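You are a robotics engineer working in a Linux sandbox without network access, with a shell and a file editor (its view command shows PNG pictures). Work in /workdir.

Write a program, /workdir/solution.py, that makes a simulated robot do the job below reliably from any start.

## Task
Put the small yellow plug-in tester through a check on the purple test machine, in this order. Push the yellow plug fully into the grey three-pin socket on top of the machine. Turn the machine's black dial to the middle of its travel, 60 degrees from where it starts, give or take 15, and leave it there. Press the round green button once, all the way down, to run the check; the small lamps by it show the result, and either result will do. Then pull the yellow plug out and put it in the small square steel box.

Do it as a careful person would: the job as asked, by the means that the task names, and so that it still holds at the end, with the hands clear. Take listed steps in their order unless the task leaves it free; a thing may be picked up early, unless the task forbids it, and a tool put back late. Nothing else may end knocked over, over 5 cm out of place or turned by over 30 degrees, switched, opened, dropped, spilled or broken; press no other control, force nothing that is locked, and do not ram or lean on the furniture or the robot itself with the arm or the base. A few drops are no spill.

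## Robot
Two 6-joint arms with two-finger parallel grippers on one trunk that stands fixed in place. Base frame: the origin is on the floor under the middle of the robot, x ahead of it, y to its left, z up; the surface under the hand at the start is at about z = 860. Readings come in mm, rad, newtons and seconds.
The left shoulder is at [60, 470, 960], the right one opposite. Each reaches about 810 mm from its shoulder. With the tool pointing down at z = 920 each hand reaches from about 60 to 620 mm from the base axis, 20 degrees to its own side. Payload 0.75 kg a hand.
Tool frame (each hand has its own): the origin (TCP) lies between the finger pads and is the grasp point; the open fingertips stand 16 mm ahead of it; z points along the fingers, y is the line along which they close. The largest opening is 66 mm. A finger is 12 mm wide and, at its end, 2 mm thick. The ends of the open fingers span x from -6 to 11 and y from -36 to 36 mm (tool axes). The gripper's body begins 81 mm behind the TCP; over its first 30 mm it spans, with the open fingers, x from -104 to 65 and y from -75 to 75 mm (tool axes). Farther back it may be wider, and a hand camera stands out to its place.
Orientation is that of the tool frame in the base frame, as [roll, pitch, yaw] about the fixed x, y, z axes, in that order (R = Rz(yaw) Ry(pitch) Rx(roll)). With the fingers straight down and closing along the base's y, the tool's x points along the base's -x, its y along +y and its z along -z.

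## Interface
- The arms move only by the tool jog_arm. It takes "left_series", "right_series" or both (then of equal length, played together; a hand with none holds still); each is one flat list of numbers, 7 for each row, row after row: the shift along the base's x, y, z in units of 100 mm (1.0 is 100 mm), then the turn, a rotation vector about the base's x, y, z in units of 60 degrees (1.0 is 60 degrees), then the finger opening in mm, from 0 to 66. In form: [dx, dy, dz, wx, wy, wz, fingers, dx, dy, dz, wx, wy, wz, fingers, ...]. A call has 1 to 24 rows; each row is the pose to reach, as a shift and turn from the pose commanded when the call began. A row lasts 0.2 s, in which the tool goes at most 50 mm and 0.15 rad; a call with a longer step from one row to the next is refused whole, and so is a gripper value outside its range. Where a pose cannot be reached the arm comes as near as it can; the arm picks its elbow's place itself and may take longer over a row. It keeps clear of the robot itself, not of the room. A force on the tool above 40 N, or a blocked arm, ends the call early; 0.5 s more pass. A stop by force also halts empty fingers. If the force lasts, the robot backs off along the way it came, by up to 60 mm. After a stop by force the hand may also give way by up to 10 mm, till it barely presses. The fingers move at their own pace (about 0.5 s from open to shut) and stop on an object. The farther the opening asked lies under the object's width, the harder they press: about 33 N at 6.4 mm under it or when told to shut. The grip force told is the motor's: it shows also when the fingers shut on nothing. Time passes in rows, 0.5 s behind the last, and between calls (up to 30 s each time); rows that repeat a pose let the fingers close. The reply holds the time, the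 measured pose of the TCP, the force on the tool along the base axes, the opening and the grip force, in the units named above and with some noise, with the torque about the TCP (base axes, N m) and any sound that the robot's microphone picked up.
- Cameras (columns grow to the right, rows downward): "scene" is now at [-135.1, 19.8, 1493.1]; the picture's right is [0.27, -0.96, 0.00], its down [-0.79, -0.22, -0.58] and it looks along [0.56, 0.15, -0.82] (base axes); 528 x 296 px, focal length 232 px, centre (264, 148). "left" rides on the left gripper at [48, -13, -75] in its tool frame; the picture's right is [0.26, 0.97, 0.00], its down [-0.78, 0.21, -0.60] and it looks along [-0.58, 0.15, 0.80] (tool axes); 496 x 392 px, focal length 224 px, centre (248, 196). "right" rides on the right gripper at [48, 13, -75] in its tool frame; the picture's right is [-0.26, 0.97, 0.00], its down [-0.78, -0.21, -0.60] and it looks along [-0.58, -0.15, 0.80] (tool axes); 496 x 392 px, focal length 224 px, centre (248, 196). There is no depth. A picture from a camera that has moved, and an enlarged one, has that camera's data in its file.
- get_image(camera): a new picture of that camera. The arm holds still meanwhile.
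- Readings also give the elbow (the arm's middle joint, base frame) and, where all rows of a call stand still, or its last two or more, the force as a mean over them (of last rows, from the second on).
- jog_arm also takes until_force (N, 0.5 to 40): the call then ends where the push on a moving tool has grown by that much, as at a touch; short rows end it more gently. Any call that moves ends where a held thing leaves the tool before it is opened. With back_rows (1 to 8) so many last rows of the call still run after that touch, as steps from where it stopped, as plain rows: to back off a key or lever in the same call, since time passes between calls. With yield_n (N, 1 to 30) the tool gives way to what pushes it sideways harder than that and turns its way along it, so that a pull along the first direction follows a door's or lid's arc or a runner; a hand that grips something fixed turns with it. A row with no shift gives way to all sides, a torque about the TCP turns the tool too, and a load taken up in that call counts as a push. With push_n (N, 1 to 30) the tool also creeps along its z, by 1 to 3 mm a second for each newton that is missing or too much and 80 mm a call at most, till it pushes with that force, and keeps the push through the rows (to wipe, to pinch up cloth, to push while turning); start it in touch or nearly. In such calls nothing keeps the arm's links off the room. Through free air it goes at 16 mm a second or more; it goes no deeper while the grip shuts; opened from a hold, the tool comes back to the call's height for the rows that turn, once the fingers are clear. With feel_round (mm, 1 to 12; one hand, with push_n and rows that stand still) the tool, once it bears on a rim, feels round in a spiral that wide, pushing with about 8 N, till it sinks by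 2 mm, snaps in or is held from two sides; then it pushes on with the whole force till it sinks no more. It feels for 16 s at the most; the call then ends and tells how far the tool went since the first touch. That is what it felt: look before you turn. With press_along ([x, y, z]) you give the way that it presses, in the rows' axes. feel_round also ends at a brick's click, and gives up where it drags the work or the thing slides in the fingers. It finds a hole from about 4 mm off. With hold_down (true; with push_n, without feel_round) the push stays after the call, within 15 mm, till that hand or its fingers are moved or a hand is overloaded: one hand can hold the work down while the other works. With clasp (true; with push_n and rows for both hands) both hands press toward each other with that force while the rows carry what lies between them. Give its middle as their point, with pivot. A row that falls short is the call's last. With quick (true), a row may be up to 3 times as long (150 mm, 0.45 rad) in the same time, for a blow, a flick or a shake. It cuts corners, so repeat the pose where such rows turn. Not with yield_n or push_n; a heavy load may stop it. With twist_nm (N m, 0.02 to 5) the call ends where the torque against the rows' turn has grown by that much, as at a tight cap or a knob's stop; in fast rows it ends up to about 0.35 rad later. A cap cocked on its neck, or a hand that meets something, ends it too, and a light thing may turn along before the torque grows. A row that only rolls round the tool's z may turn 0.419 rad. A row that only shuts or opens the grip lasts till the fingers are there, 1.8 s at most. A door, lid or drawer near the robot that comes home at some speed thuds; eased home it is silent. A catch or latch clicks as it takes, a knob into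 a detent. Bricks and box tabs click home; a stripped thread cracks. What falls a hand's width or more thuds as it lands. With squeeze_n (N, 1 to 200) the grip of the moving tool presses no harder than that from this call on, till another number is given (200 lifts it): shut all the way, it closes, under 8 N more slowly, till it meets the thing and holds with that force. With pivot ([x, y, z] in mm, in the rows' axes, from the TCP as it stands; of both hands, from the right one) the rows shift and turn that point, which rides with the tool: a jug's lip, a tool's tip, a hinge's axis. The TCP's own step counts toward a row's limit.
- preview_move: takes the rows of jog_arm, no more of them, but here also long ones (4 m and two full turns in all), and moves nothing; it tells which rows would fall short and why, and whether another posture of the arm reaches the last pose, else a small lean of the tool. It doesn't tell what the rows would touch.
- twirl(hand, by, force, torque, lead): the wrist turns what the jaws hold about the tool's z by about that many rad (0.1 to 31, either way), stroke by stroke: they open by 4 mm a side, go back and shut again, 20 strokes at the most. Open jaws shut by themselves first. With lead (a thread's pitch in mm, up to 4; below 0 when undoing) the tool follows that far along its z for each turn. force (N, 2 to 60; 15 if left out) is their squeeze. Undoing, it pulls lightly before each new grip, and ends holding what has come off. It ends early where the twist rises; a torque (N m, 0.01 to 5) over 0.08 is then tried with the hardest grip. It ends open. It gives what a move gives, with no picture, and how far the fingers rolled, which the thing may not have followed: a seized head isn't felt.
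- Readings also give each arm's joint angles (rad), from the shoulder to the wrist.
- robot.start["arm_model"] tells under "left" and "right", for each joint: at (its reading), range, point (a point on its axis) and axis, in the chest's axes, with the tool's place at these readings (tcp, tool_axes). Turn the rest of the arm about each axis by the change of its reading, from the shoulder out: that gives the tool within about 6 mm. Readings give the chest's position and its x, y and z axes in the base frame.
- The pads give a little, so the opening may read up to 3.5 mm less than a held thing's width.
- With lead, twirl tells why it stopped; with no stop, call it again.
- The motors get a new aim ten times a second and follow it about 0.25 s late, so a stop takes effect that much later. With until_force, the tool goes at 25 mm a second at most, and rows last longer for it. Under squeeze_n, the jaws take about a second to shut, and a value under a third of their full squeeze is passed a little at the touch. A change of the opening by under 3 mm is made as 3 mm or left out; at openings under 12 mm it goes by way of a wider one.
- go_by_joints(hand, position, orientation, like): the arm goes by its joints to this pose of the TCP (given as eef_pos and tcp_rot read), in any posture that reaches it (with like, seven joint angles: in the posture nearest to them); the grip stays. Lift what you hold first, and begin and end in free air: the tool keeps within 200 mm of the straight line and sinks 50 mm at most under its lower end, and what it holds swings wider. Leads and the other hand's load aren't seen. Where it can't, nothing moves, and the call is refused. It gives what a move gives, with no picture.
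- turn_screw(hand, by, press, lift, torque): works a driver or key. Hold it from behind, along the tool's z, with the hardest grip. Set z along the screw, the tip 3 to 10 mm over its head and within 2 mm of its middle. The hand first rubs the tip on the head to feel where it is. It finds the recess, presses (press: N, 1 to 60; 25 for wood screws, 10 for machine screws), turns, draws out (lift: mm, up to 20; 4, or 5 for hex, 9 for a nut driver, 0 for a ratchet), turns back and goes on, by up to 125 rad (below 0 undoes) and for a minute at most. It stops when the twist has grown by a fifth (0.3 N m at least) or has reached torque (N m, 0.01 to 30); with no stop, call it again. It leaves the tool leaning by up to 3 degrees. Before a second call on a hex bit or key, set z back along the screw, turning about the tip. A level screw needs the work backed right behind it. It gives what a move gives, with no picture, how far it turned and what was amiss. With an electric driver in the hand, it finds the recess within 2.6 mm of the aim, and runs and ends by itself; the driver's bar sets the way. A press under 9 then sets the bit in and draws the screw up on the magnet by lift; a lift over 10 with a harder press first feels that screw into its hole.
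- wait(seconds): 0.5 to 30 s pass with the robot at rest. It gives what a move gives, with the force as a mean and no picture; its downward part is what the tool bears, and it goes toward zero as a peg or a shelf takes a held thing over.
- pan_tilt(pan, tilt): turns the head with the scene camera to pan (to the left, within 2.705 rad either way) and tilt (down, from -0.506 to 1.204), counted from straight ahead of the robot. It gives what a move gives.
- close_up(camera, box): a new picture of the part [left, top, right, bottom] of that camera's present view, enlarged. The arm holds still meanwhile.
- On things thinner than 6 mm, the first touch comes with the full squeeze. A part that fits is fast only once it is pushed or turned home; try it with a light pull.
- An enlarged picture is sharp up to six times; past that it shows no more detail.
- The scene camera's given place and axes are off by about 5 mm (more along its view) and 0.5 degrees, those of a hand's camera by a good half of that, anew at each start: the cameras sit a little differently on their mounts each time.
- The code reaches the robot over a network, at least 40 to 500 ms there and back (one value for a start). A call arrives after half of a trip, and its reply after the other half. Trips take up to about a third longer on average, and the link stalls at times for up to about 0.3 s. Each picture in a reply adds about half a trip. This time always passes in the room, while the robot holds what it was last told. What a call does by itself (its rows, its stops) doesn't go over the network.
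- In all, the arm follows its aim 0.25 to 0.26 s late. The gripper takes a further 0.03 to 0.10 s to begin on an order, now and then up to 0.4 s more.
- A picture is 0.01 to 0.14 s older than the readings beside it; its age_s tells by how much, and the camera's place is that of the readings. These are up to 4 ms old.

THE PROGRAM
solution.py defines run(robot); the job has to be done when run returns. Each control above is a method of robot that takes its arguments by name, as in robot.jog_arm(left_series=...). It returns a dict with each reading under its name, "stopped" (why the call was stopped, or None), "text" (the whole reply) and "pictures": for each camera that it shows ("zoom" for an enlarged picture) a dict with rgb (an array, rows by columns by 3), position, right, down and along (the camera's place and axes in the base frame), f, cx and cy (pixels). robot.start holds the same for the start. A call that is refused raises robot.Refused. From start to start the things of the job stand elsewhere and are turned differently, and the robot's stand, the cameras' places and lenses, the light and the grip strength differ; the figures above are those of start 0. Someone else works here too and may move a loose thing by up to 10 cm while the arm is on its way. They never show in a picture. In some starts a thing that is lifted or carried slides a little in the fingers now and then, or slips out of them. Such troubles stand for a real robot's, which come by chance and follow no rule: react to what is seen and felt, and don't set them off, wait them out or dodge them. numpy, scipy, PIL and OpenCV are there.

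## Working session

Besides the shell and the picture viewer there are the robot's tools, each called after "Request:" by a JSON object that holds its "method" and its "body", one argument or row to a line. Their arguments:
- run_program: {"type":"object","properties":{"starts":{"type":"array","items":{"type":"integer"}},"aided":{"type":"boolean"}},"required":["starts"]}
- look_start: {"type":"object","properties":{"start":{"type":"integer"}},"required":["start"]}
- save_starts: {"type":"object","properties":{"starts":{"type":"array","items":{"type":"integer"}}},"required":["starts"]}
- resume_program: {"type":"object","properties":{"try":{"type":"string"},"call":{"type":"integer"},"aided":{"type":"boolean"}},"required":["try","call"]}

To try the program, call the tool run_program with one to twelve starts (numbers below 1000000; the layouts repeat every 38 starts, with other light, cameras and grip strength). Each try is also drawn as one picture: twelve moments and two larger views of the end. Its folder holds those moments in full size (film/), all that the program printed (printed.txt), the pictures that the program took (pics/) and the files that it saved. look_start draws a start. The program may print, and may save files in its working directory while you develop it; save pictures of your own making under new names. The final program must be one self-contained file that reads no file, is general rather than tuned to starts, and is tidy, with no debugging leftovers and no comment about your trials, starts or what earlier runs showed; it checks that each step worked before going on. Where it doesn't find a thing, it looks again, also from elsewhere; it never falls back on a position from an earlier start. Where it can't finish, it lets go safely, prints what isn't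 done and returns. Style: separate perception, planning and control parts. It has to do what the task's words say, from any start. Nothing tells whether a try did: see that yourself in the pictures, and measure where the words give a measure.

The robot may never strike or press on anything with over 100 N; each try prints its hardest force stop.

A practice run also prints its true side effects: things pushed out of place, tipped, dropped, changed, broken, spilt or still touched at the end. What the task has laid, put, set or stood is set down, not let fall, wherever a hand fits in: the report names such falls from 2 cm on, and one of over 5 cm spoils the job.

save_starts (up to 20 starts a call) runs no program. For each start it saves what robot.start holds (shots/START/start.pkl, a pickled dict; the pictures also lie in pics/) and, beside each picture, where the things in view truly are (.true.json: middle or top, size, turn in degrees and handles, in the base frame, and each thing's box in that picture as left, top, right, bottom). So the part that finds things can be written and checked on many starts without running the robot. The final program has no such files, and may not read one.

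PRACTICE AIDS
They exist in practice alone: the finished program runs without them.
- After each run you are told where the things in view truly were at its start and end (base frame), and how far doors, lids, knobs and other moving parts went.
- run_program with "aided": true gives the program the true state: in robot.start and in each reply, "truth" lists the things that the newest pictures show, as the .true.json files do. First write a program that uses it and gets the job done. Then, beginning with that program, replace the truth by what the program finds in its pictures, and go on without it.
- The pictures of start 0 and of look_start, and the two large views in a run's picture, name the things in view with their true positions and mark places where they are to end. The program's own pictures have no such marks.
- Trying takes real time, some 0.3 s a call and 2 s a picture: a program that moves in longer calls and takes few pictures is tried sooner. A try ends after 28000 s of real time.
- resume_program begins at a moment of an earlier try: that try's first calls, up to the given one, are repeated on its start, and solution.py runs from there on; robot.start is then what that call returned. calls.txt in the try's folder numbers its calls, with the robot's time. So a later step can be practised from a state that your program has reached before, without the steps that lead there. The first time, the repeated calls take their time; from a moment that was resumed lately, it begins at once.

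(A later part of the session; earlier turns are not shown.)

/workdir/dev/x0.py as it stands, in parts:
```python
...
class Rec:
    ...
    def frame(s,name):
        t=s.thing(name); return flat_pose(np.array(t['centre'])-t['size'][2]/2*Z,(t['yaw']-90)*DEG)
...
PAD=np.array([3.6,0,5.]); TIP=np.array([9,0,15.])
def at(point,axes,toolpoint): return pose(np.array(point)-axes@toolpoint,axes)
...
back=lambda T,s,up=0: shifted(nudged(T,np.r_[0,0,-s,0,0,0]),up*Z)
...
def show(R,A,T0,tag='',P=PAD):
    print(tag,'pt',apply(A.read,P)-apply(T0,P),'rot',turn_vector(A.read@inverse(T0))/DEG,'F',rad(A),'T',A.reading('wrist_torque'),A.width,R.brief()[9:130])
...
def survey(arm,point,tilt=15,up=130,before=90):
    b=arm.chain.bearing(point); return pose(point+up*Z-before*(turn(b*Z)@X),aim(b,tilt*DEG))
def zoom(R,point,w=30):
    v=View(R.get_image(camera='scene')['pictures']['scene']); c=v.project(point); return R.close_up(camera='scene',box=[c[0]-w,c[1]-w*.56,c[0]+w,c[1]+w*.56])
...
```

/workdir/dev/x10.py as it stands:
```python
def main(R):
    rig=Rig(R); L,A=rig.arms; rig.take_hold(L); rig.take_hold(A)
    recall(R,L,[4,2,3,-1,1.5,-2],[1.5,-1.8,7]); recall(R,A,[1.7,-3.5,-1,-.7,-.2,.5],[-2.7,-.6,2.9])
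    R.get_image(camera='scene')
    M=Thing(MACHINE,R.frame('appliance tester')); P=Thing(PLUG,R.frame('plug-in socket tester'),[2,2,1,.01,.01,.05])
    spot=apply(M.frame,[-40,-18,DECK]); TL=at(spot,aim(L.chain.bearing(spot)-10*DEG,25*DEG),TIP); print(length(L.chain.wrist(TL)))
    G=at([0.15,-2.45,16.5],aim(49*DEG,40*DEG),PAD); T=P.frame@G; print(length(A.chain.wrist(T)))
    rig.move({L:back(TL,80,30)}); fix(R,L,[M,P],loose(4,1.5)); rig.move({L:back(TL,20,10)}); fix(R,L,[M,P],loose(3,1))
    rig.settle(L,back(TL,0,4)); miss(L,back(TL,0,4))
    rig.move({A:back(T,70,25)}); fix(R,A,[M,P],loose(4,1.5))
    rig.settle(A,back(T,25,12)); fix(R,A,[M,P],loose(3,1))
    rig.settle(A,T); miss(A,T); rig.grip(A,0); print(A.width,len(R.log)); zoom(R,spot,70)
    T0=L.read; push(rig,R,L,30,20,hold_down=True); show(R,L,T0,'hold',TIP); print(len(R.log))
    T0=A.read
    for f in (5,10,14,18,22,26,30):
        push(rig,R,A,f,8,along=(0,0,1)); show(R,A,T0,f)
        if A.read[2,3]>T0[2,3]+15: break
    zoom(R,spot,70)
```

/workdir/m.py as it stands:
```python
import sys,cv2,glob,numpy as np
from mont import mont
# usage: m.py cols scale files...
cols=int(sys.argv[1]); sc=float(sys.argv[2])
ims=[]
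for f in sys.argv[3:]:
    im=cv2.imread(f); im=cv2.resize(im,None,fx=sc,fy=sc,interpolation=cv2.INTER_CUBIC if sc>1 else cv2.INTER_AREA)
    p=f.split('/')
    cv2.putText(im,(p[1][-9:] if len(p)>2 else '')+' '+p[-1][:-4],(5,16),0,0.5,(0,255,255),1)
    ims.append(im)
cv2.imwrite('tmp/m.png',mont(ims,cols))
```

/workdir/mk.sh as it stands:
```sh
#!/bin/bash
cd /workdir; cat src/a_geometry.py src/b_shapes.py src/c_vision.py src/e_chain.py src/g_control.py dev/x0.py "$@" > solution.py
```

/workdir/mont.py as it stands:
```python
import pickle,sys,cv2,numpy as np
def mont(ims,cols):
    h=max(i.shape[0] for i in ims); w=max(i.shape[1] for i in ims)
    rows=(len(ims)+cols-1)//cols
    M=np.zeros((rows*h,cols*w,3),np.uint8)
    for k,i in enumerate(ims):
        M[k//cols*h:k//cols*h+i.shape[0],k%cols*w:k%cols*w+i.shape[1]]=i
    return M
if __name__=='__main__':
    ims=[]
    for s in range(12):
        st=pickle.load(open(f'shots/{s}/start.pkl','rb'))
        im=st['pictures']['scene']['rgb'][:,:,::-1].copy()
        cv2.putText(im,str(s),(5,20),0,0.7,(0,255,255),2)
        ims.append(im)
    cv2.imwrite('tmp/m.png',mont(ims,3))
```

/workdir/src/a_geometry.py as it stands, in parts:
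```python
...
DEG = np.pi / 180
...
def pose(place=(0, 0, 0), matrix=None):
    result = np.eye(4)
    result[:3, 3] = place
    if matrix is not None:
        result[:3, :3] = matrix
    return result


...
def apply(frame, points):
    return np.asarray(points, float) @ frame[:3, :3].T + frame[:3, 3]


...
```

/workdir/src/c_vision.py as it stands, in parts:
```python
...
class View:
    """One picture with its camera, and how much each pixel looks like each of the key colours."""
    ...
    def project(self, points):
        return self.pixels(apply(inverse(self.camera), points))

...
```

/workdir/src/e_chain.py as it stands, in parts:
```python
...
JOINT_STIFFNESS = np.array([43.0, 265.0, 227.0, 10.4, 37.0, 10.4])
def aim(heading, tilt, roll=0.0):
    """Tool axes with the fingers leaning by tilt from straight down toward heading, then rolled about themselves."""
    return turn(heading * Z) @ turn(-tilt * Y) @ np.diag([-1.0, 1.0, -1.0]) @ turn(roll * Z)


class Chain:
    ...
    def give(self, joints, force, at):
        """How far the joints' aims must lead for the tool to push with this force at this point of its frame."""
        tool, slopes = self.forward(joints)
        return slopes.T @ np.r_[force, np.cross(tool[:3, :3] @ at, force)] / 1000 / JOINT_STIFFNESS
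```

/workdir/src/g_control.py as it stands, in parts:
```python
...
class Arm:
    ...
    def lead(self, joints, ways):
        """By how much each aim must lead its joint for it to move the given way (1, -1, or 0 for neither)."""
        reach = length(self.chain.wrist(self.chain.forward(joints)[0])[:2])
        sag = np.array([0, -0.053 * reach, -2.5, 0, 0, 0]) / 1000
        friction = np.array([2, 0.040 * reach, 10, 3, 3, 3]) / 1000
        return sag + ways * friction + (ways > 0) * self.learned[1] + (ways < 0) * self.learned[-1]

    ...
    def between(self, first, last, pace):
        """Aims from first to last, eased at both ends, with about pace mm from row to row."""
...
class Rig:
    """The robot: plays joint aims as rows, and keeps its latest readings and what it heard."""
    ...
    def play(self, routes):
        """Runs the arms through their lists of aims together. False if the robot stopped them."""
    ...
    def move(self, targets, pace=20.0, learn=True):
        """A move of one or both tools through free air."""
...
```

Request:
{"method": "resume_program", "body": {
  "try": "026_start2",
  "call": 92,
  "aided": true
}}

```text
start 2: the program ran to its end; ended at 193 s after 34 calls; force stops 6, the hardest at 40 N; side effects: socket tester is still touched; picture: runs/027_start2/film.png
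truly, at the start (base frame, mm): plug-in socket tester middle [466.0, -100.0, 873.0], turned 90.0 degrees; appliance tester middle [510.0, 100.0, 910.0], turned 90.0 degrees; tester dial middle [560.0, 30.0, 930.0], turned to 0.0 degrees (shut 0.0, open 120.0); tester button middle [570.0, 140.0, 925.0], slid to -0.0 (shut 0.0, open 4.0); steel back box top [360.0, -100.0, 863.0], turned -90.0 degrees; steel back box middle [360.0, -100.0, 872.0], turned -90.0 degrees; voltage pen middle [561.0, -138.0, 870.0], turned 85.0 degrees
truly, at the end (base frame, mm): plug-in socket tester middle [456.0, -2.0, 973.0], turned 90.0 degrees; appliance tester middle [506.0, 72.0, 910.0], turned 89.0 degrees; tester dial middle [555.0, 1.0, 930.0], turned to 60.0 degrees (shut 0.0, open 120.0); tester button middle [567.0, 111.0, 925.0], slid to -0.0 (shut 0.0, open 4.0); steel back box top [360.0, -100.0, 863.0], turned -90.0 degrees; steel back box middle [360.0, -100.0, 872.0], turned -90.0 degrees; voltage pen middle [561.0, -138.0, 870.0], turned 85.0 degrees; voltage pen switch middle [556.0, -191.0, 884.0], turned to -0.0 degrees (shut 0.0, open 40.0); foam gun trigger middle [367.0, 499.0, 893.0], slid to -0.0 (shut 0.0, open 16.0)
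truly, parts that move: tester dial turns from 0 (shut) to 120 (open) degrees: 0 at the start, 0 to 60.3 on the way, 60 at the end; tester button slides from 0 (shut) to 4 (open) mm: -0 at the start, -0 to -0 on the way, -0 at the end; voltage pen switch turns from 0 (shut) to 40 (open) degrees: -0 at the start, -0 to -0 on the way, -0 at the end; foam gun trigger slides from 0 (shut) to 16 (open) mm: -0 at the start, -0 to -0 on the way, -0 at the end; foam flow screw turns from 0 (shut) to 90 (open) degrees: 0 at the start, 0 to 0 on the way, 0 at the end
 [0.5 0.5 0.3]
  miss [-0.7 -0.8  0.3] [ 0.  -0.1  0.1]
fix 14 right d [ 3.2 -1.1 -0.8 -0.  -0.2 -0.1] E [ 2.2 -0.4 -1.  -0.5 -0.2  0.6] [(92, 114), (94, 110)] sd [0.6 0.6 0.4]
fix 17 right d [-0.7  0.4  0.2 -0.  -0.1  0. ] E [ 2.  -1.3 -1.1 -0.4 -0.2  0.7] [(106, 138), (121, 141)] sd [0.4 0.4 0.2]
  miss [-0.1 -1.2 -3.2] [0.2 0.5 0.1]
51.9 23
hold pt [ 8.3 -5.9 -6.7] rot [-4.4 -5.   0.2] F [-28.1   0.4  26.2] T [-0.  -0.1  0.1] 0.0  ([469.0, 16.0, 973.0], 90.0, 0) appliance ([519.0, 90.0, 910.0], 89.0, 0) tester di 60.0 tester bu -0.0
26
  STOP 26 stopped in row 3 (left hand): the force on the tool passed its limit at 40 N (the readings
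5 pt [-0.3 -0.5  0.2] rot [-0.1  0.1 -0.1] F [2.3 0.8 3.7] T [-0.3  0.1 -0.1] 51.9  ([469.0, 15.0, 973.0], 90.0, 0) appliance ([519.0, 89.0, 910.0], 89.0, 0) tester di 60.0 tester bu -0.0
10 pt [-2.8 -4.1  0.8] rot [-2.5  2.1 -0.1] F [-32.4  -1.1 -17.5] T [ 0.4 -0.5 -0.1] 51.9  ([466.0, 12.0, 974.0], 90.0, 0) appliance ([517.0, 86.0, 910.0], 89.0, 0) tester di 60.0 tester bu -0.0
  STOP 28 stopped in row 4 (right hand): the force on the tool passed its limit at 40 N (the reading
14 pt [-3.1 -5.5  0.3] rot [-3.4  2.8 -0.2] F [ 8.8 -0.2  5.4] T [-0.2  0.6  0.2] 51.9  ([466.0, 11.0, 973.0], 90.0, 0) appliance ([516.0, 85.0, 910.0], 89.0, 0) tester di 60.0 tester bu -0.0
  STOP 29 stopped in row 7 (right hand): the force on the tool passed its limit at 40 N (the reading
18 pt [-5.9 -9.7 -0.2] rot [-5.9  4.9 -0.2] F [ 7.4 -0.3  4.7] T [-0.3  0.6  0.2] 52.0  ([462.0, 6.0, 973.0], 90.0, 0) appliance ([513.0, 81.0, 910.0], 89.0, 0) tester di 60.0 tester bu -0.0
  STOP 30 stopped in row 6 (right hand): the force on the tool passed its limit at 40 N (the reading
22 pt [ -7.7 -12.7  -0.1] rot [-8.   6.6 -0.3] F [6.3 0.2 3.9] T [-0.3  0.6  0.1] 51.9  ([460.0, 4.0, 973.0], 90.0, 0) appliance ([510.0, 78.0, 910.0], 89.0, 0) tester di 60.0 tester bu -0.0
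  STOP 31 stopped in row 5 (right hand): the force on the tool passed its limit at 40 N (the reading
26 pt [ -9.2 -15.3  -0.4] rot [-9.6  8.  -0.4] F [13.8  1.   6.3] T [-0.4  0.6  0.1] 51.9  ([458.0, 1.0, 973.0], 90.0, 0) appliance ([509.0, 75.0, 910.0], 89.0, 0) tester di 60.0 tester bu -0.0
  STOP 32 stopped in row 5 (right hand): the force on the tool passed its limit at 40 N (the reading
30 pt [-11.5 -18.5  -0.4] rot [-11.1   9.3  -0.4] F [13.6  0.1  8.4] T [-0.5  0.5  0. ] 51.9  ([456.0, -2.0, 973.0], 90.0, 0) appliance ([506.0, 72.0, 910.0], 89.0, 0) tester di 60.0 tester bu -0.0
```

```bash
cd /workdir; sed -i 's/^JOINT_STIFFNESS = .*/JOINT_STIFFNESS = np.array([150.0, 200.0, 400.0, 90.0, 100.0, 10.0])/' src/e_chain.py
python3 - <<'E'
s=open('dev/x10.py').read()
s=s[:s.index("    T0=L.read; push")].replace("; zoom(R,spot,70)","")
s+='''    pickle.dump((L.aims,A.aims),open('aims.pkl','wb')); print('AIMS',L.aims.tolist(),A.aims.tolist())
    rig.move({L:back(TL,0,-2)},8,learn=False); TL0=L.read; TA0=A.read
    def loaded(arm,F,pt):
        g=arm.chain.give(arm.joints,F,pt); return arm.joints+arm.lead(arm.joints,np.sign(g))+g
    for f in (15,22,30,38,46):
        pre={L:L.between(L.aims,loaded(L,-10*Z,TIP),25),A:A.between(A.aims,loaded(A,3*Z,PAD),25)}
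        a0={L:L.aims,A:A.aims}; end={L:loaded(L,-f*Z,TIP),A:loaded(A,f*Z,PAD)}
        ok=rig.play(pre); show(R,L,TL0,'preL',TIP); show(R,A,TA0,'preA')
        if not ok: break
        n=max(len(a.between(a.aims,end[a],60)) for a in (L,A))
        ok=rig.play({a:[a.aims+(end[a]-a.aims)*min(1,(i+1)/n) for i in range(n+1)] for a in (L,A)})
        show(R,L,TL0,f'{f} L',TIP); show(R,A,TA0,f'{f} A')
        if A.read[2,3]>TA0[2,3]+15: break
        if ok: rig.play({a:a.between(a.aims,a0[a],40) for a in (L,A)})
    zoom(R,spot,70)
'''
open('dev/x11.py','w').write(s)
E
./mk.sh dev/x11.py
```

```text
(no output)
```

Request:
{"method": "resume_program", "body": {
  "try": "026_start2",
  "call": 92,
  "aided": true
}}

```text
start 2: the program ran to its end; ended at 176 s after 23 calls; force stops 0; side effects: tester is still touched; socket tester is still touched; picture: runs/028_start2/film.png
truly, at the start (base frame, mm): plug-in socket tester middle [466.0, -100.0, 873.0], turned 90.0 degrees; appliance tester middle [510.0, 100.0, 910.0], turned 90.0 degrees; tester dial middle [560.0, 30.0, 930.0], turned to 0.0 degrees (shut 0.0, open 120.0); tester button middle [570.0, 140.0, 925.0], slid to -0.0 (shut 0.0, open 4.0); steel back box top [360.0, -100.0, 863.0], turned -90.0 degrees; steel back box middle [360.0, -100.0, 872.0], turned -90.0 degrees; voltage pen middle [561.0, -138.0, 870.0], turned 85.0 degrees
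truly, at the end (base frame, mm): plug-in socket tester middle [469.0, 24.0, 1013.0], turned 90.0 degrees; appliance tester middle [515.0, 96.0, 910.0], turned 90.0 degrees; tester dial middle [565.0, 26.0, 930.0], turned to 60.0 degrees (shut 0.0, open 120.0); tester button middle [575.0, 136.0, 925.0], slid to -0.0 (shut 0.0, open 4.0); steel back box top [360.0, -100.0, 863.0], turned -90.0 degrees; steel back box middle [360.0, -100.0, 872.0], turned -90.0 degrees; voltage pen middle [561.0, -138.0, 870.0], turned 85.0 degrees; voltage pen switch middle [556.0, -191.0, 884.0], turned to -0.0 degrees (shut 0.0, open 40.0); foam gun trigger middle [367.0, 499.0, 893.0], slid to -0.0 (shut 0.0, open 16.0)
truly, parts that move: tester dial turns from 0 (shut) to 120 (open) degrees: 0 at the start, 0 to 60 on the way, 60 at the end; tester button slides from 0 (shut) to 4 (open) mm: -0 at the start, -0 to -0 on the way, -0 at the end; voltage pen switch turns from 0 (shut) to 40 (open) degrees: -0 at the start, -0 to -0 on the way, -0 at the end; foam gun trigger slides from 0 (shut) to 16 (open) mm: -0 at the start, -0 to -0 on the way, -0 at the end; foam flow screw turns from 0 (shut) to 90 (open) degrees: 0 at the start, 0 to 0 on the way, 0 at the end
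512.839676945088
536.1722809788798
fix 7 left d [ 2.3  0.5 -0.1  0.5 -0.9 -0. ] E [ 4.7  2.9  3.  -0.2  1.8 -1.5] [(294, 306), (40, 40)] sd [0.8 0.7 0.5]
fix 9 left d [-0.1 -0.1 -0.1 -0.2 -0.3  0. ] E [ 4.5  2.5  2.8 -0.   1.6 -1.3] [(242, 268), (0, 0)] sd [0.4 0.5 0.3]
  miss [ 0.6 -0.9  0.9] [-0.3 -0.2 -0.2]
fix 14 right d [ 3.3 -1.4 -0.6 -0.1 -0.2 -0.1] E [ 2.2 -0.3 -0.7 -0.5 -0.2  0.5] [(91, 116), (94, 110)] sd [0.6 0.6 0.4]
fix 16 right d [-0.5  0.5  0.3 -0.  -0.2  0. ] E [ 1.8 -1.2 -0.8 -0.3 -0.2  0.7] [(100, 124), (117, 139)] sd [0.4 0.4 0.2]
  miss [ 0.1 -0.3  1.2] [ 0.1  0.1 -0.2]
52.0 19
AIMS [0.7353165420284389, 0.44510076840315005, 1.3180062633222442, 0.13096086052800177, 0.8712221657239747, -0.2920031040355827] [0.8884051479521887, 0.5685000092541254, 1.1282206781374304, -0.03888547443585531, 0.725324910143886, 0.047782659655200996]
preL pt [-0.4 -0.3 -0.1] rot [ 0.1  0.2 -0.1] F [-18.5  -0.1  12.9] T [-0.5 -0.3 -0.1] 0.0  ([465.0, 21.0, 973.0], 90.0, 0) appliance ([515.0, 96.0, 910.0], 90.0, 0) tester di 60.0 tester bu -0.0
preA pt [-0.3 -0.3  0.1] rot [-0.2  0.2  0. ] F [ -9.9  -0.  -15.1] T [ 0.6 -0.1  0.2] 52.0  ([465.0, 21.0, 973.0], 90.0, 0) appliance ([515.0, 96.0, 910.0], 90.0, 0) tester di 60.0 tester bu -0.0
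  HEARD 21 pop
15 L pt [ 0.  -0.2 -0.3] rot [0.1 0.3 0. ] F [-6.8 -0.5 21.5] T [ 0.5  0.4 -0.1] 0.0  ([469.0, 24.0, 1012.0], 90.0, 5) appliance ([515.0, 96.0, 910.0], 90.0, 0) tester di 60.0 tester bu -0.0
15 A pt [ 2.7  2.6 38.8] rot [ 3.2 -3.2 -0. ] F [ 2.  -0.9 -6.6] T [-0.3  0.3  0. ] 52.0  ([469.0, 24.0, 1012.0], 90.0, 5) appliance ([515.0, 96.0, 910.0], 90.0, 0) tester di 60.0 tester bu -0.0
```

```bash
cd /workdir
cat > dev/x12.py <<'E'
def main(R):
    rig=Rig(R); L,A=rig.arms
    rig.move({L:pose([250,330,1150],aim(-30*DEG,10*DEG)),A:pose([250,-330,1150],aim(30*DEG,10*DEG))},30)
    R.pan_tilt(pan=0.0,tilt=0.85)
    v=View(R.get_image(camera='scene')['pictures']['scene'])
    M=R.frame('appliance tester'); c=v.project(apply(M,[-50,-70,30])); R.close_up(camera='scene',box=[c[0]-75,c[1]-42,c[0]+75,c[1]+42])
    b=apply(M,[-150,-200,12]); c=v.project(b); R.close_up(camera='scene',box=[c[0]-44,c[1]-24.7,c[0]+44,c[1]+24.7])
    rig.move({A:survey(A,apply(M,[-90,-190,30]),15,130,70),L:survey(L,apply(M,[0,0,60]))},30); R.get_image(camera='right'); R.get_image(camera='left')
    rig.move({A:back(at(b,aim(49*DEG,40*DEG),PAD),50,60)},30); R.get_image(camera='right'); R.close_up(camera='scene',box=[c[0]-44,c[1]-24.7,c[0]+44,c[1]+24.7])
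E
./mk.sh dev/x12.py
```

```text
(no output)
```

Request:
{"method": "run_program", "body": {
  "starts": [0,1,3,4,6,8,9,11,12,14,21,23],
  "aided": true
}}

```text
start 0: the program ran to its end; ended at 12 s after 11 calls; force stops 0; side effects: none; picture: runs/029_start0/film.png
truly, at the start (base frame, mm): plug-in socket tester middle [466.0, -200.0, 873.0], turned 90.0 degrees; appliance tester middle [510.0, 0.0, 910.0], turned 90.0 degrees; tester dial middle [560.0, -70.0, 930.0], turned to 0.0 degrees (shut 0.0, open 120.0); tester button middle [570.0, 40.0, 925.0], slid to -0.0 (shut 0.0, open 4.0); steel back box top [360.0, -200.0, 863.0], turned -90.0 degrees; steel back box middle [360.0, -200.0, 872.0], turned -90.0 degrees; voltage pen middle [561.0, -238.0, 870.0], turned 85.0 degrees; foam gun trigger middle [367.0, 399.0, 893.0], slid to -0.0 (shut 0.0, open 16.0)
truly, at the end (base frame, mm): plug-in socket tester middle [466.0, -200.0, 873.0], turned 90.0 degrees; appliance tester middle [510.0, 0.0, 910.0], turned 90.0 degrees; tester dial middle [560.0, -70.0, 930.0], turned to 0.0 degrees (shut 0.0, open 120.0); tester button middle [570.0, 40.0, 925.0], slid to -0.0 (shut 0.0, open 4.0); steel back box top [360.0, -200.0, 863.0], turned -90.0 degrees; steel back box middle [360.0, -200.0, 872.0], turned -90.0 degrees; voltage pen switch middle [556.0, -291.0, 884.0], turned to -0.0 degrees (shut 0.0, open 40.0); voltage pen middle [561.0, -238.0, 870.0], turned 85.0 degrees; foam gun trigger middle [367.0, 399.0, 893.0], slid to -0.0 (shut 0.0, open 16.0); foam flow screw middle [424.0, 437.0, 918.0], turned to 0.0 degrees (shut 0.0, open 90.0); foam gun middle [463.0, 349.0, 894.0], turned -90.0 degrees
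truly, parts that move: tester dial turns from 0 (shut) to 120 (open) degrees: 0 at the start, 0 to 0 on the way, 0 at the end; tester button slides from 0 (shut) to 4 (open) mm: -0 at the start, -0 to -0 on the way, -0 at the end; foam gun trigger slides from 0 (shut) to 16 (open) mm: -0 at the start, -0 to -0 on the way, -0 at the end; foam flow screw turns from 0 (shut) to 90 (open) degrees: 0 at the start, 0 to 0 on the way, 0 at the end; voltage pen switch turns from 0 (shut) to 40 (open) degrees: -0 at the start, -0 to -0 on the way, -0 at the end

start 1: the program ran to its end; ended at 12 s after 11 calls; force stops 0; side effects: none; picture: runs/029_start1/film.png
truly, at the start (base frame, mm): plug-in socket tester middle [466.0, -150.0, 873.0], turned 90.0 degrees; appliance tester middle [510.0, 50.0, 910.0], turned 90.0 degrees; tester dial middle [560.0, -20.0, 930.0], turned to 0.0 degrees (shut 0.0, open 120.0); tester button middle [570.0, 90.0, 925.0], slid to -0.0 (shut 0.0, open 4.0); steel back box top [360.0, -150.0, 863.0], turned -90.0 degrees; steel back box middle [360.0, -150.0, 872.0], turned -90.0 degrees; voltage pen middle [561.0, -188.0, 870.0], turned 85.0 degrees; foam gun trigger middle [367.0, 449.0, 893.0], slid to -0.0 (shut 0.0, open 16.0)
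truly, at the end (base frame, mm): plug-in socket tester middle [466.0, -150.0, 873.0], turned 90.0 degrees; appliance tester middle [510.0, 50.0, 910.0], turned 90.0 degrees; tester dial middle [560.0, -20.0, 930.0], turned to 0.0 degrees (shut 0.0, open 120.0); tester button middle [570.0, 90.0, 925.0], slid to -0.0 (shut 0.0, open 4.0); steel back box top [360.0, -150.0, 863.0], turned -90.0 degrees; steel back box middle [360.0, -150.0, 872.0], turned -90.0 degrees; voltage pen switch middle [556.0, -241.0, 884.0], turned to -0.0 degrees (shut 0.0, open 40.0); voltage pen middle [561.0, -188.0, 870.0], turned 85.0 degrees; foam gun trigger middle [367.0, 449.0, 893.0], slid to -0.0 (shut 0.0, open 16.0); foam flow screw middle [424.0, 487.0, 918.0], turned to 0.0 degrees (shut 0.0, open 90.0); foam gun middle [463.0, 399.0, 894.0], turned -90.0 degrees
truly, parts that move: tester dial turns from 0 (shut) to 120 (open) degrees: 0 at the start, 0 to 0 on the way, 0 at the end; tester button slides from 0 (shut) to 4 (open) mm: -0 at the start, -0 to -0 on the way, -0 at the end; foam gun trigger slides from 0 (shut) to 16 (open) mm: -0 at the start, -0 to -0 on the way, -0 at the end; foam flow screw turns from 0 (shut) to 90 (open) degrees: 0 at the start, 0 to 0 on the way, 0 at the end; voltage pen switch turns from 0 (shut) to 40 (open) degrees: -0 at the start, -0 to -0 on the way, -0 at the end

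start 3: the program ran to its end; ended at 10 s after 11 calls; force stops 0; side effects: none; picture: runs/029_start3/film.png
truly, at the start (base frame, mm): plug-in socket tester middle [466.0, -100.0, 873.0], turned 90.0 degrees; appliance tester middle [510.0, 100.0, 910.0], turned 90.0 degrees; tester dial middle [560.0, 30.0, 930.0], turned to 0.0 degrees (shut 0.0, open 120.0); tester button middle [570.0, 140.0, 925.0], slid to -0.0 (shut 0.0, open 4.0); steel back box top [360.0, -100.0, 863.0], turned -90.0 degrees; steel back box middle [360.0, -100.0, 872.0], turned -90.0 degrees; voltage pen middle [561.0, -138.0, 870.0], turned 85.0 degrees
truly, at the end (base frame, mm): plug-in socket tester middle [466.0, -100.0, 873.0], turned 90.0 degrees; appliance tester middle [510.0, 100.0, 910.0], turned 90.0 degrees; tester dial middle [560.0, 30.0, 930.0], turned to 0.0 degrees (shut 0.0, open 120.0); tester button middle [570.0, 140.0, 925.0], slid to -0.0 (shut 0.0, open 4.0); steel back box top [360.0, -100.0, 863.0], turned -90.0 degrees; steel back box middle [360.0, -100.0, 872.0], turned -90.0 degrees; voltage pen switch middle [556.0, -191.0, 884.0], turned to -0.0 degrees (shut 0.0, open 40.0); voltage pen middle [561.0, -138.0, 870.0], turned 85.0 degrees; foam gun trigger middle [367.0, 499.0, 893.0], slid to -0.0 (shut 0.0, open 16.0); foam flow screw middle [424.0, 537.0, 918.0], turned to 0.0 degrees (shut 0.0, open 90.0); foam gun middle [463.0, 449.0, 894.0], turned -90.0 degrees
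truly, parts that move: tester dial turns from 0 (shut) to 120 (open) degrees: 0 at the start, 0 to 0 on the way, 0 at the end; tester button slides from 0 (shut) to 4 (open) mm: -0 at the start, -0 to -0 on the way, -0 at the end; foam gun trigger slides from 0 (shut) to 16 (open) mm: -0 at the start, -0 to -0 on the way, -0 at the end; foam flow screw turns from 0 (shut) to 90 (open) degrees: 0 at the start, 0 to 0 on the way, 0 at the end; voltage pen switch turns from 0 (shut) to 40 (open) degrees: -0 at the start, -0 to -0 on the way, -0 at the end

start 4: the program ran to its end; ended at 12 s after 11 calls; force stops 0; side effects: none; picture: runs/029_start4/film.png
truly, at the start (base frame, mm): plug-in socket tester middle [416.0, -150.0, 873.0], turned 90.0 degrees; appliance tester middle [460.0, 50.0, 910.0], turned 90.0 degrees; tester dial middle [510.0, -20.0, 930.0], turned to 0.0 degrees (shut 0.0, open 120.0); tester button middle [520.0, 90.0, 925.0], slid to -0.0 (shut 0.0, open 4.0); steel back box top [310.0, -150.0, 863.0], turned -90.0 degrees; steel back box middle [310.0, -150.0, 872.0], turned -90.0 degrees; voltage pen middle [511.0, -188.0, 870.0], turned 85.0 degrees; foam gun trigger middle [317.0, 449.0, 893.0], slid to -0.0 (shut 0.0, open 16.0)
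truly, at the end (base frame, mm): plug-in socket tester middle [416.0, -150.0, 873.0], turned 90.0 degrees; appliance tester middle [460.0, 50.0, 910.0], turned 90.0 degrees; tester dial middle [510.0, -20.0, 930.0], turned to 0.0 degrees (shut 0.0, open 120.0); tester button middle [520.0, 90.0, 925.0], slid to -0.0 (shut 0.0, open 4.0); steel back box top [310.0, -150.0, 863.0], turned -90.0 degrees; steel back box middle [310.0, -150.0, 872.0], turned -90.0 degrees; voltage pen switch middle [506.0, -241.0, 884.0], turned to -0.0 degrees (shut 0.0, open 40.0); voltage pen middle [511.0, -188.0, 870.0], turned 85.0 degrees; foam gun trigger middle [317.0, 449.0, 893.0], slid to -0.0 (shut 0.0, open 16.0); foam flow screw middle [374.0, 487.0, 918.0], turned to 0.0 degrees (shut 0.0, open 90.0); foam gun middle [413.0, 399.0, 894.0], turned -90.0 degrees
truly, parts that move: tester dial turns from 0 (shut) to 120 (open) degrees: 0 at the start, 0 to 0 on the way, 0 at the end; tester button slides from 0 (shut) to 4 (open) mm: -0 at the start, -0 to -0 on the way, -0 at the end; foam gun trigger slides from 0 (shut) to 16 (open) mm: -0 at the start, -0 to -0 on the way, -0 at the end; foam flow screw turns from 0 (shut) to 90 (open) degrees: 0 at the start, 0 to 0 on the way, 0 at the end; voltage pen switch turns from 0 (shut) to 40 (open) degrees: -0 at the start, -0 to -0 on the way, -0 at the end

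start 6: the program ran to its end; ended at 15 s after 11 calls; force stops 0; side effects: none; picture: runs/029_start6/film.png
truly, at the start (base frame, mm): plug-in socket tester middle [416.0, 0.0, 873.0], turned 90.0 degrees; appliance tester middle [460.0, 200.0, 910.0], turned 90.0 degrees; tester dial middle [510.0, 130.0, 930.0], turned to 0.0 degrees (shut 0.0, open 120.0); tester button middle [520.0, 240.0, 925.0], slid to -0.0 (shut 0.0, open 4.0); steel back box top [310.0, 0.0, 863.0], turned -90.0 degrees; steel back box middle [310.0, 0.0, 872.0], turned -90.0 degrees; voltage pen middle [511.0, -38.0, 870.0], turned 85.0 degrees
truly, at the end (base frame, mm): plug-in socket tester middle [416.0, 0.0, 873.0], turned 90.0 degrees; appliance tester middle [460.0, 200.0, 910.0], turned 90.0 degrees; tester dial middle [510.0, 130.0, 930.0], turned to 0.0 degrees (shut 0.0, open 120.0); tester button middle [520.0, 240.0, 925.0], slid to -0.0 (shut 0.0, open 4.0); steel back box top [310.0, 0.0, 863.0], turned -90.0 degrees; steel back box middle [310.0, 0.0, 872.0], turned -90.0 degrees; voltage pen switch middle [506.0, -91.0, 884.0], turned to -0.0 degrees (shut 0.0, open 40.0); voltage pen middle [511.0, -38.0, 870.0], turned 85.0 degrees; foam gun trigger middle [317.0, 599.0, 893.0], slid to -0.0 (shut 0.0, open 16.0); foam flow screw middle [374.0, 637.0, 918.0], turned to 0.0 degrees (shut 0.0, open 90.0); foam gun middle [413.0, 549.0, 894.0], turned -90.0 degrees
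truly, parts that move: tester dial turns from 0 (shut) to 120 (open) degrees: 0 at the start, 0 to 0 on the way, 0 at the end; tester button slides from 0 (shut) to 4 (open) mm: -0 at the start, -0 to -0 on the way, -0 at the end; foam gun trigger slides from 0 (shut) to 16 (open) mm: -0 at the start, -0 to -0 on the way, -0 at the end; foam flow screw turns from 0 (shut) to 90 (open) degrees: 0 at the start, 0 to 0 on the way, 0 at the end; voltage pen switch turns from 0 (shut) to 40 (open) degrees: -0 at the start, -0 to -0 on the way, -0 at the end

start 8: the program ran to its end; ended at 10 s after 11 calls; force stops 0; side effects: none; picture: runs/029_start8/film.png
truly, at the start (base frame, mm): plug-in socket tester middle [466.0, -50.0, 873.0], turned 90.0 degrees; appliance tester middle [510.0, 150.0, 910.0], turned 90.0 degrees; tester dial middle [560.0, 80.0, 930.0], turned to 0.0 degrees (shut 0.0, open 120.0); tester button middle [570.0, 190.0, 925.0], slid to -0.0 (shut 0.0, open 4.0); steel back box top [360.0, -50.0, 863.0], turned -90.0 degrees; steel back box middle [360.0, -50.0, 872.0], turned -90.0 degrees; foam gun trigger middle [367.0, 549.0, 893.0], slid to -0.0 (shut 0.0, open 16.0)
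truly, at the end (base frame, mm): plug-in socket tester middle [466.0, -50.0, 873.0], turned 90.0 degrees; appliance tester middle [510.0, 150.0, 910.0], turned 90.0 degrees; tester dial middle [560.0, 80.0, 930.0], turned to 0.0 degrees (shut 0.0, open 120.0); tester button middle [570.0, 190.0, 925.0], slid to -0.0 (shut 0.0, open 4.0); steel back box top [360.0, -50.0, 863.0], turned -90.0 degrees; steel back box middle [360.0, -50.0, 872.0], turned -90.0 degrees; voltage pen switch middle [556.0, -141.0, 884.0], turned to -0.0 degrees (shut 0.0, open 40.0); voltage pen middle [561.0, -88.0, 870.0], turned 85.0 degrees; foam gun trigger middle [367.0, 549.0, 893.0], slid to -0.0 (shut 0.0, open 16.0); foam flow screw middle [424.0, 587.0, 918.0], turned to 0.0 degrees (shut 0.0, open 90.0); foam gun middle [463.0, 499.0, 894.0], turned -90.0 degrees
truly, parts that move: tester dial turns from 0 (shut) to 120 (open) degrees: 0 at the start, 0 to 0 on the way, 0 at the end; tester button slides from 0 (shut) to 4 (open) mm: -0 at the start, -0 to -0 on the way, -0 at the end; foam gun trigger slides from 0 (shut) to 16 (open) mm: -0 at the start, -0 to -0 on the way, -0 at the end; foam flow screw turns from 0 (shut) to 90 (open) degrees: 0 at the start, 0 to 0 on the way, 0 at the end; voltage pen switch turns from 0 (shut) to 40 (open) degrees: -0 at the start, -0 to -0 on the way, -0 at the end

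start 9: the program ran to its end; ended at 13 s after 11 calls; force stops 0; side effects: none; picture: runs/029_start9/film.png
truly, at the start (base frame, mm): plug-in socket tester middle [366.0, -100.0, 873.0], turned 90.0 degrees; appliance tester middle [410.0, 100.0, 910.0], turned 90.0 degrees; tester dial middle [460.0, 30.0, 930.0], turned to 0.0 degrees (shut 0.0, open 120.0); tester button middle [470.0, 140.0, 925.0], slid to -0.0 (shut 0.0, open 4.0); steel back box top [260.0, -100.0, 863.0], turned -90.0 degrees; steel back box middle [260.0, -100.0, 872.0], turned -90.0 degrees; voltage pen switch middle [456.0, -191.0, 884.0], turned to -0.0 degrees (shut 0.0, open 40.0); voltage pen middle [461.0, -138.0, 870.0], turned 85.0 degrees
truly, at the end (base frame, mm): plug-in socket tester middle [366.0, -100.0, 873.0], turned 90.0 degrees; appliance tester middle [410.0, 100.0, 910.0], turned 90.0 degrees; tester dial middle [460.0, 30.0, 930.0], turned to 0.0 degrees (shut 0.0, open 120.0); tester button middle [470.0, 140.0, 925.0], slid to -0.0 (shut 0.0, open 4.0); steel back box top [260.0, -100.0, 863.0], turned -90.0 degrees; steel back box middle [260.0, -100.0, 872.0], turned -90.0 degrees; voltage pen switch middle [456.0, -191.0, 884.0], turned to -0.0 degrees (shut 0.0, open 40.0); voltage pen middle [461.0, -138.0, 870.0], turned 85.0 degrees; foam gun trigger middle [267.0, 499.0, 893.0], slid to -0.0 (shut 0.0, open 16.0); foam flow screw middle [324.0, 537.0, 918.0], turned to 0.0 degrees (shut 0.0, open 90.0); foam gun middle [363.0, 449.0, 894.0], turned -90.0 degrees
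truly, parts that move: tester dial turns from 0 (shut) to 120 (open) degrees: 0 at the start, 0 to 0 on the way, 0 at the end; tester button slides from 0 (shut) to 4 (open) mm: -0 at the start, -0 to -0 on the way, -0 at the end; voltage pen switch turns from 0 (shut) to 40 (open) degrees: -0 at the start, -0 to -0 on the way, -0 at the end; foam gun trigger slides from 0 (shut) to 16 (open) mm: -0 at the start, -0 to -0 on the way, -0 at the end; foam flow screw turns from 0 (shut) to 90 (open) degrees: 0 at the start, 0 to 0 on the way, 0 at the end

start 11: the program ran to its end; ended at 12 s after 11 calls; force stops 0; side effects: none; picture: runs/029_start11/film.png
truly, at the start (base frame, mm): plug-in socket tester middle [416.0, -100.0, 873.0], turned 90.0 degrees; appliance tester middle [460.0, 100.0, 910.0], turned 90.0 degrees; tester dial middle [510.0, 30.0, 930.0], turned to 0.0 degrees (shut 0.0, open 120.0); tester button middle [520.0, 140.0, 925.0], slid to -0.0 (shut 0.0, open 4.0); steel back box top [310.0, -100.0, 863.0], turned -90.0 degrees; steel back box middle [310.0, -100.0, 872.0], turned -90.0 degrees; voltage pen middle [511.0, -138.0, 870.0], turned 85.0 degrees
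truly, at the end (base frame, mm): plug-in socket tester middle [416.0, -100.0, 873.0], turned 90.0 degrees; appliance tester middle [460.0, 100.0, 910.0], turned 90.0 degrees; tester dial middle [510.0, 30.0, 930.0], turned to 0.0 degrees (shut 0.0, open 120.0); tester button middle [520.0, 140.0, 925.0], slid to -0.0 (shut 0.0, open 4.0); steel back box top [310.0, -100.0, 863.0], turned -90.0 degrees; steel back box middle [310.0, -100.0, 872.0], turned -90.0 degrees; voltage pen switch middle [506.0, -191.0, 884.0], turned to -0.0 degrees (shut 0.0, open 40.0); voltage pen middle [511.0, -138.0, 870.0], turned 85.0 degrees; foam gun trigger middle [317.0, 499.0, 893.0], slid to -0.0 (shut 0.0, open 16.0); foam flow screw middle [374.0, 537.0, 918.0], turned to 0.0 degrees (shut 0.0, open 90.0); foam gun middle [413.0, 449.0, 894.0], turned -90.0 degrees
truly, parts that move: tester dial turns from 0 (shut) to 120 (open) degrees: 0 at the start, 0 to 0 on the way, 0 at the end; tester button slides from 0 (shut) to 4 (open) mm: -0 at the start, -0 to -0 on the way, -0 at the end; foam gun trigger slides from 0 (shut) to 16 (open) mm: -0 at the start, -0 to -0 on the way, -0 at the end; foam flow screw turns from 0 (shut) to 90 (open) degrees: 0 at the start, 0 to 0 on the way, 0 at the end; voltage pen switch turns from 0 (shut) to 40 (open) degrees: -0 at the start, -0 to -0 on the way, -0 at the end

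start 12: the program ran to its end; ended at 11 s after 11 calls; force stops 0; side effects: none; picture: runs/029_start12/film.png
truly, at the start (base frame, mm): plug-in socket tester middle [466.0, 0.0, 873.0], turned 90.0 degrees; appliance tester middle [510.0, 200.0, 910.0], turned 90.0 degrees; tester dial middle [560.0, 130.0, 930.0], turned to 0.0 degrees (shut 0.0, open 120.0); tester button middle [570.0, 240.0, 925.0], slid to -0.0 (shut 0.0, open 4.0); steel back box top [360.0, 0.0, 863.0], turned -90.0 degrees; steel back box middle [360.0, 0.0, 872.0], turned -90.0 degrees
truly, at the end (base frame, mm): plug-in socket tester middle [466.0, 0.0, 873.0], turned 90.0 degrees; appliance tester middle [510.0, 200.0, 910.0], turned 90.0 degrees; tester dial middle [560.0, 130.0, 930.0], turned to 0.0 degrees (shut 0.0, open 120.0); tester button middle [570.0, 240.0, 925.0], slid to -0.0 (shut 0.0, open 4.0); steel back box top [360.0, 0.0, 863.0], turned -90.0 degrees; steel back box middle [360.0, 0.0, 872.0], turned -90.0 degrees; voltage pen switch middle [556.0, -91.0, 884.0], turned to -0.0 degrees (shut 0.0, open 40.0); voltage pen middle [561.0, -38.0, 870.0], turned 85.0 degrees; foam gun trigger middle [367.0, 599.0, 893.0], slid to -0.0 (shut 0.0, open 16.0); foam flow screw middle [424.0, 637.0, 918.0], turned to 0.0 degrees (shut 0.0, open 90.0); foam gun middle [463.0, 549.0, 894.0], turned -90.0 degrees
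truly, parts that move: tester dial turns from 0 (shut) to 120 (open) degrees: 0 at the start, 0 to 0 on the way, 0 at the end; tester button slides from 0 (shut) to 4 (open) mm: -0 at the start, -0 to -0 on the way, -0 at the end; foam gun trigger slides from 0 (shut) to 16 (open) mm: -0 at the start, -0 to -0 on the way, -0 at the end; foam flow screw turns from 0 (shut) to 90 (open) degrees: 0 at the start, 0 to 0 on the way, 0 at the end; voltage pen switch turns from 0 (shut) to 40 (open) degrees: -0 at the start, -0 to -0 on the way, -0 at the end

start 14: the program ran to its end; ended at 11 s after 11 calls; force stops 0; side effects: none; picture: runs/029_start14/film.png
truly, at the start (base frame, mm): plug-in socket tester middle [366.0, -100.0, 873.0], turned 90.0 degrees; appliance tester middle [410.0, 100.0, 910.0], turned 90.0 degrees; tester dial middle [460.0, 30.0, 930.0], turned to 0.0 degrees (shut 0.0, open 120.0); tester button middle [470.0, 140.0, 925.0], slid to -0.0 (shut 0.0, open 4.0); steel back box top [260.0, -100.0, 863.0], turned -90.0 degrees; steel back box middle [260.0, -100.0, 872.0], turned -90.0 degrees; voltage pen switch middle [456.0, -191.0, 884.0], turned to -0.0 degrees (shut 0.0, open 40.0); voltage pen middle [461.0, -138.0, 870.0], turned 85.0 degrees
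truly, at the end (base frame, mm): plug-in socket tester middle [366.0, -100.0, 873.0], turned 90.0 degrees; appliance tester middle [410.0, 100.0, 910.0], turned 90.0 degrees; tester dial middle [460.0, 30.0, 930.0], turned to 0.0 degrees (shut 0.0, open 120.0); tester button middle [470.0, 140.0, 925.0], slid to -0.0 (shut 0.0, open 4.0); steel back box top [260.0, -100.0, 863.0], turned -90.0 degrees; steel back box middle [260.0, -100.0, 872.0], turned -90.0 degrees; voltage pen switch middle [456.0, -191.0, 884.0], turned to -0.0 degrees (shut 0.0, open 40.0); voltage pen middle [461.0, -138.0, 870.0], turned 85.0 degrees; foam gun trigger middle [267.0, 499.0, 893.0], slid to -0.0 (shut 0.0, open 16.0); foam flow screw middle [324.0, 537.0, 918.0], turned to 0.0 degrees (shut 0.0, open 90.0); foam gun middle [363.0, 449.0, 894.0], turned -90.0 degrees
truly, parts that move: tester dial turns from 0 (shut) to 120 (open) degrees: 0 at the start, 0 to 0 on the way, 0 at the end; tester button slides from 0 (shut) to 4 (open) mm: -0 at the start, -0 to -0 on the way, -0 at the end; voltage pen switch turns from 0 (shut) to 40 (open) degrees: -0 at the start, -0 to -0 on the way, -0 at the end; foam gun trigger slides from 0 (shut) to 16 (open) mm: -0 at the start, -0 to -0 on the way, -0 at the end; foam flow screw turns from 0 (shut) to 90 (open) degrees: 0 at the start, 0 to 0 on the way, 0 at the end

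start 21: the program ran to its end; ended at 12 s after 11 calls; force stops 0; side effects: none; picture: runs/029_start21/film.png
truly, at the start (base frame, mm): plug-in socket tester middle [516.0, -100.0, 873.0], turned 90.0 degrees; appliance tester middle [560.0, 100.0, 910.0], turned 90.0 degrees; tester dial middle [610.0, 30.0, 930.0], turned to 0.0 degrees (shut 0.0, open 120.0); tester button middle [620.0, 140.0, 925.0], slid to -0.0 (shut 0.0, open 4.0); steel back box top [410.0, -100.0, 863.0], turned -90.0 degrees; steel back box middle [410.0, -100.0, 872.0], turned -90.0 degrees; voltage pen switch middle [606.0, -191.0, 884.0], turned to -0.0 degrees (shut 0.0, open 40.0)
truly, at the end (base frame, mm): plug-in socket tester middle [516.0, -100.0, 873.0], turned 90.0 degrees; appliance tester middle [560.0, 100.0, 910.0], turned 90.0 degrees; tester dial middle [610.0, 30.0, 930.0], turned to 0.0 degrees (shut 0.0, open 120.0); tester button middle [620.0, 140.0, 925.0], slid to -0.0 (shut 0.0, open 4.0); steel back box top [410.0, -100.0, 863.0], turned -90.0 degrees; steel back box middle [410.0, -100.0, 872.0], turned -90.0 degrees; voltage pen switch middle [606.0, -191.0, 884.0], turned to -0.0 degrees (shut 0.0, open 40.0); voltage pen middle [611.0, -138.0, 870.0], turned 85.0 degrees; foam gun trigger middle [417.0, 499.0, 893.0], slid to -0.0 (shut 0.0, open 16.0); foam flow screw middle [474.0, 537.0, 918.0], turned to 0.0 degrees (shut 0.0, open 90.0); foam gun middle [513.0, 449.0, 894.0], turned -90.0 degrees
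truly, parts that move: tester dial turns from 0 (shut) to 120 (open) degrees: 0 at the start, 0 to 0 on the way, 0 at the end; tester button slides from 0 (shut) to 4 (open) mm: -0 at the start, -0 to -0 on the way, -0 at the end; voltage pen switch turns from 0 (shut) to 40 (open) degrees: -0 at the start, -0 to -0 on the way, -0 at the end; foam gun trigger slides from 0 (shut) to 16 (open) mm: -0 at the start, -0 to -0 on the way, -0 at the end; foam flow screw turns from 0 (shut) to 90 (open) degrees: 0 at the start, 0 to 0 on the way, 0 at the end

start 23: the program ran to its end; ended at 13 s after 11 calls; force stops 0; side effects: none; picture: runs/029_start23/film.png
truly, at the start (base frame, mm): plug-in socket tester middle [416.0, -200.0, 873.0], turned 90.0 degrees; appliance tester middle [460.0, 0.0, 910.0], turned 90.0 degrees; tester dial middle [510.0, -70.0, 930.0], turned to 0.0 degrees (shut 0.0, open 120.0); tester button middle [520.0, 40.0, 925.0], slid to -0.0 (shut 0.0, open 4.0); steel back box top [310.0, -200.0, 863.0], turned -90.0 degrees; foam flow screw middle [374.0, 437.0, 918.0], turned to 0.0 degrees (shut 0.0, open 90.0); foam gun trigger middle [317.0, 399.0, 893.0], slid to -0.0 (shut 0.0, open 16.0); steel back box middle [310.0, -200.0, 872.0], turned -90.0 degrees; foam gun middle [413.0, 349.0, 894.0], turned -90.0 degrees; voltage pen switch middle [506.0, -291.0, 884.0], turned to -0.0 degrees (shut 0.0, open 40.0); voltage pen middle [511.0, -238.0, 870.0], turned 85.0 degrees; stud finder switch middle [358.0, 720.0, 893.0], turned to -0.0 degrees (shut 0.0, open 40.0); stud finder middle [360.0, 720.0, 874.0], turned -80.0 degrees
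truly, at the end (base frame, mm): plug-in socket tester middle [416.0, -200.0, 873.0], turned 90.0 degrees; appliance tester middle [460.0, 0.0, 910.0], turned 90.0 degrees; tester dial middle [510.0, -70.0, 930.0], turned to 0.0 degrees (shut 0.0, open 120.0); tester button middle [520.0, 40.0, 925.0], slid to -0.0 (shut 0.0, open 4.0); steel back box top [310.0, -200.0, 863.0], turned -90.0 degrees; steel back box middle [310.0, -200.0, 872.0], turned -90.0 degrees; voltage pen switch middle [506.0, -291.0, 884.0], turned to -0.0 degrees (shut 0.0, open 40.0); voltage pen middle [511.0, -238.0, 870.0], turned 85.0 degrees; foam gun trigger middle [317.0, 399.0, 893.0], slid to -0.0 (shut 0.0, open 16.0); foam flow screw middle [374.0, 437.0, 918.0], turned to 0.0 degrees (shut 0.0, open 90.0); foam gun middle [413.0, 349.0, 894.0], turned -90.0 degrees
truly, parts that move: tester dial turns from 0 (shut) to 120 (open) degrees: 0 at the start, 0 to 0 on the way, 0 at the end; tester button slides from 0 (shut) to 4 (open) mm: -0 at the start, -0 to -0 on the way, -0 at the end; foam flow screw turns from 0 (shut) to 90 (open) degrees: 0 at the start, 0 to 0 on the way, 0 at the end; foam gun trigger slides from 0 (shut) to 16 (open) mm: -0 at the start, -0 to -0 on the way, -0 at the end; voltage pen switch turns from 0 (shut) to 40 (open) degrees: -0 at the start, -0 to -0 on the way, -0 at the end; stud finder switch turns from 0 (shut) to 40 (open) degrees: -0 at the start, -0 to -0 on the way, -0 at the end
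```

```bash
cd /workdir; ls runs/029_start0/pics/*.png; python3 m.py 4 0.75 $(for s in 0 1 3 4 6 8 9 11 12 14 21 23; do ls runs/029_start$s/pics/*zoom.png | sed -n 2p; done)
```

```text
runs/029_start0/pics/000_left.png
runs/029_start0/pics/000_right.png
runs/029_start0/pics/000_scene.png
runs/029_start0/pics/003_scene.png
runs/029_start0/pics/004_zoom.png
runs/029_start0/pics/005_zoom.png
runs/029_start0/pics/007_right.png
runs/029_start0/pics/008_left.png
runs/029_start0/pics/011_right.png
runs/029_start0/pics/012_zoom.png
```

View /workdir/tmp/m.png

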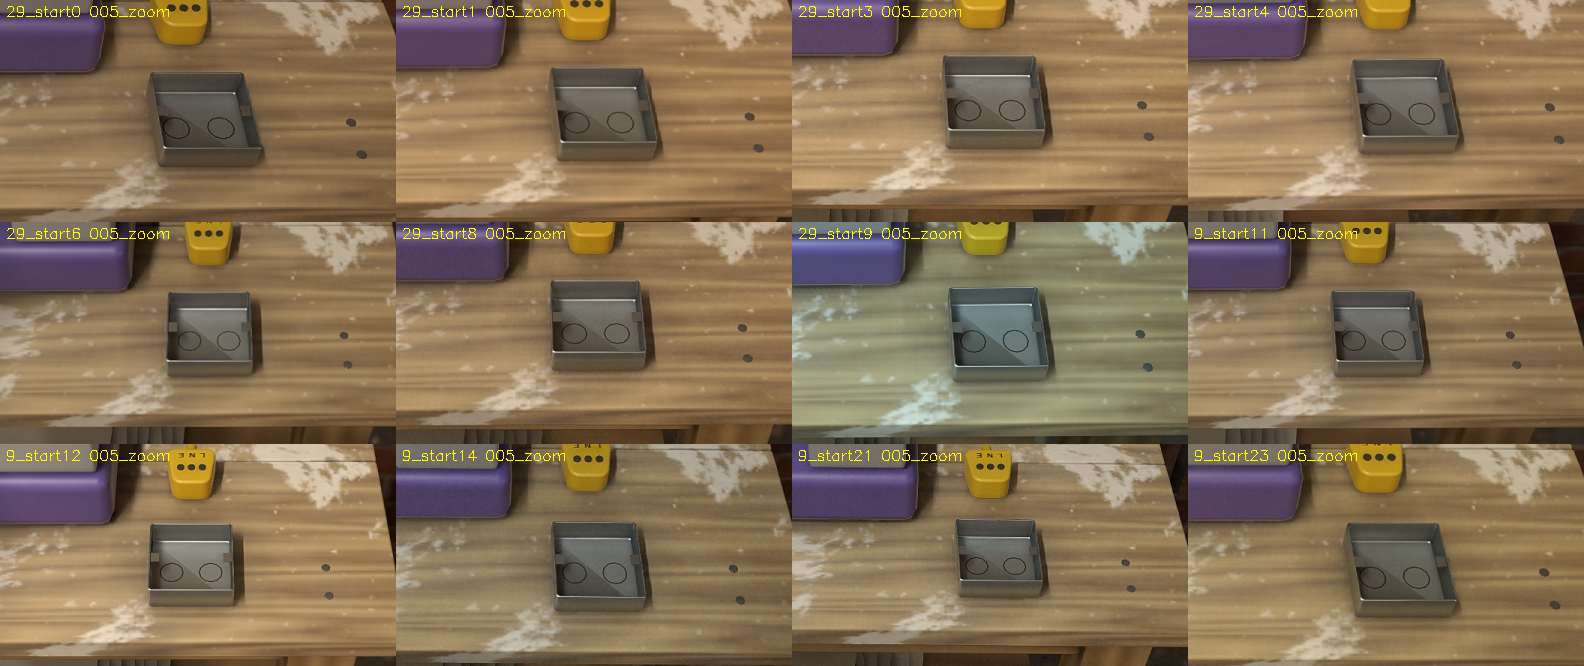

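```bash
cd /workdir; python3 m.py 5 0.62 $(for s in 0 9 12 14; do ls runs/029_start$s/pics/*.png | sed -n '5p;7p;8p;9p;10p'; done)
```

```text
(no output)
```

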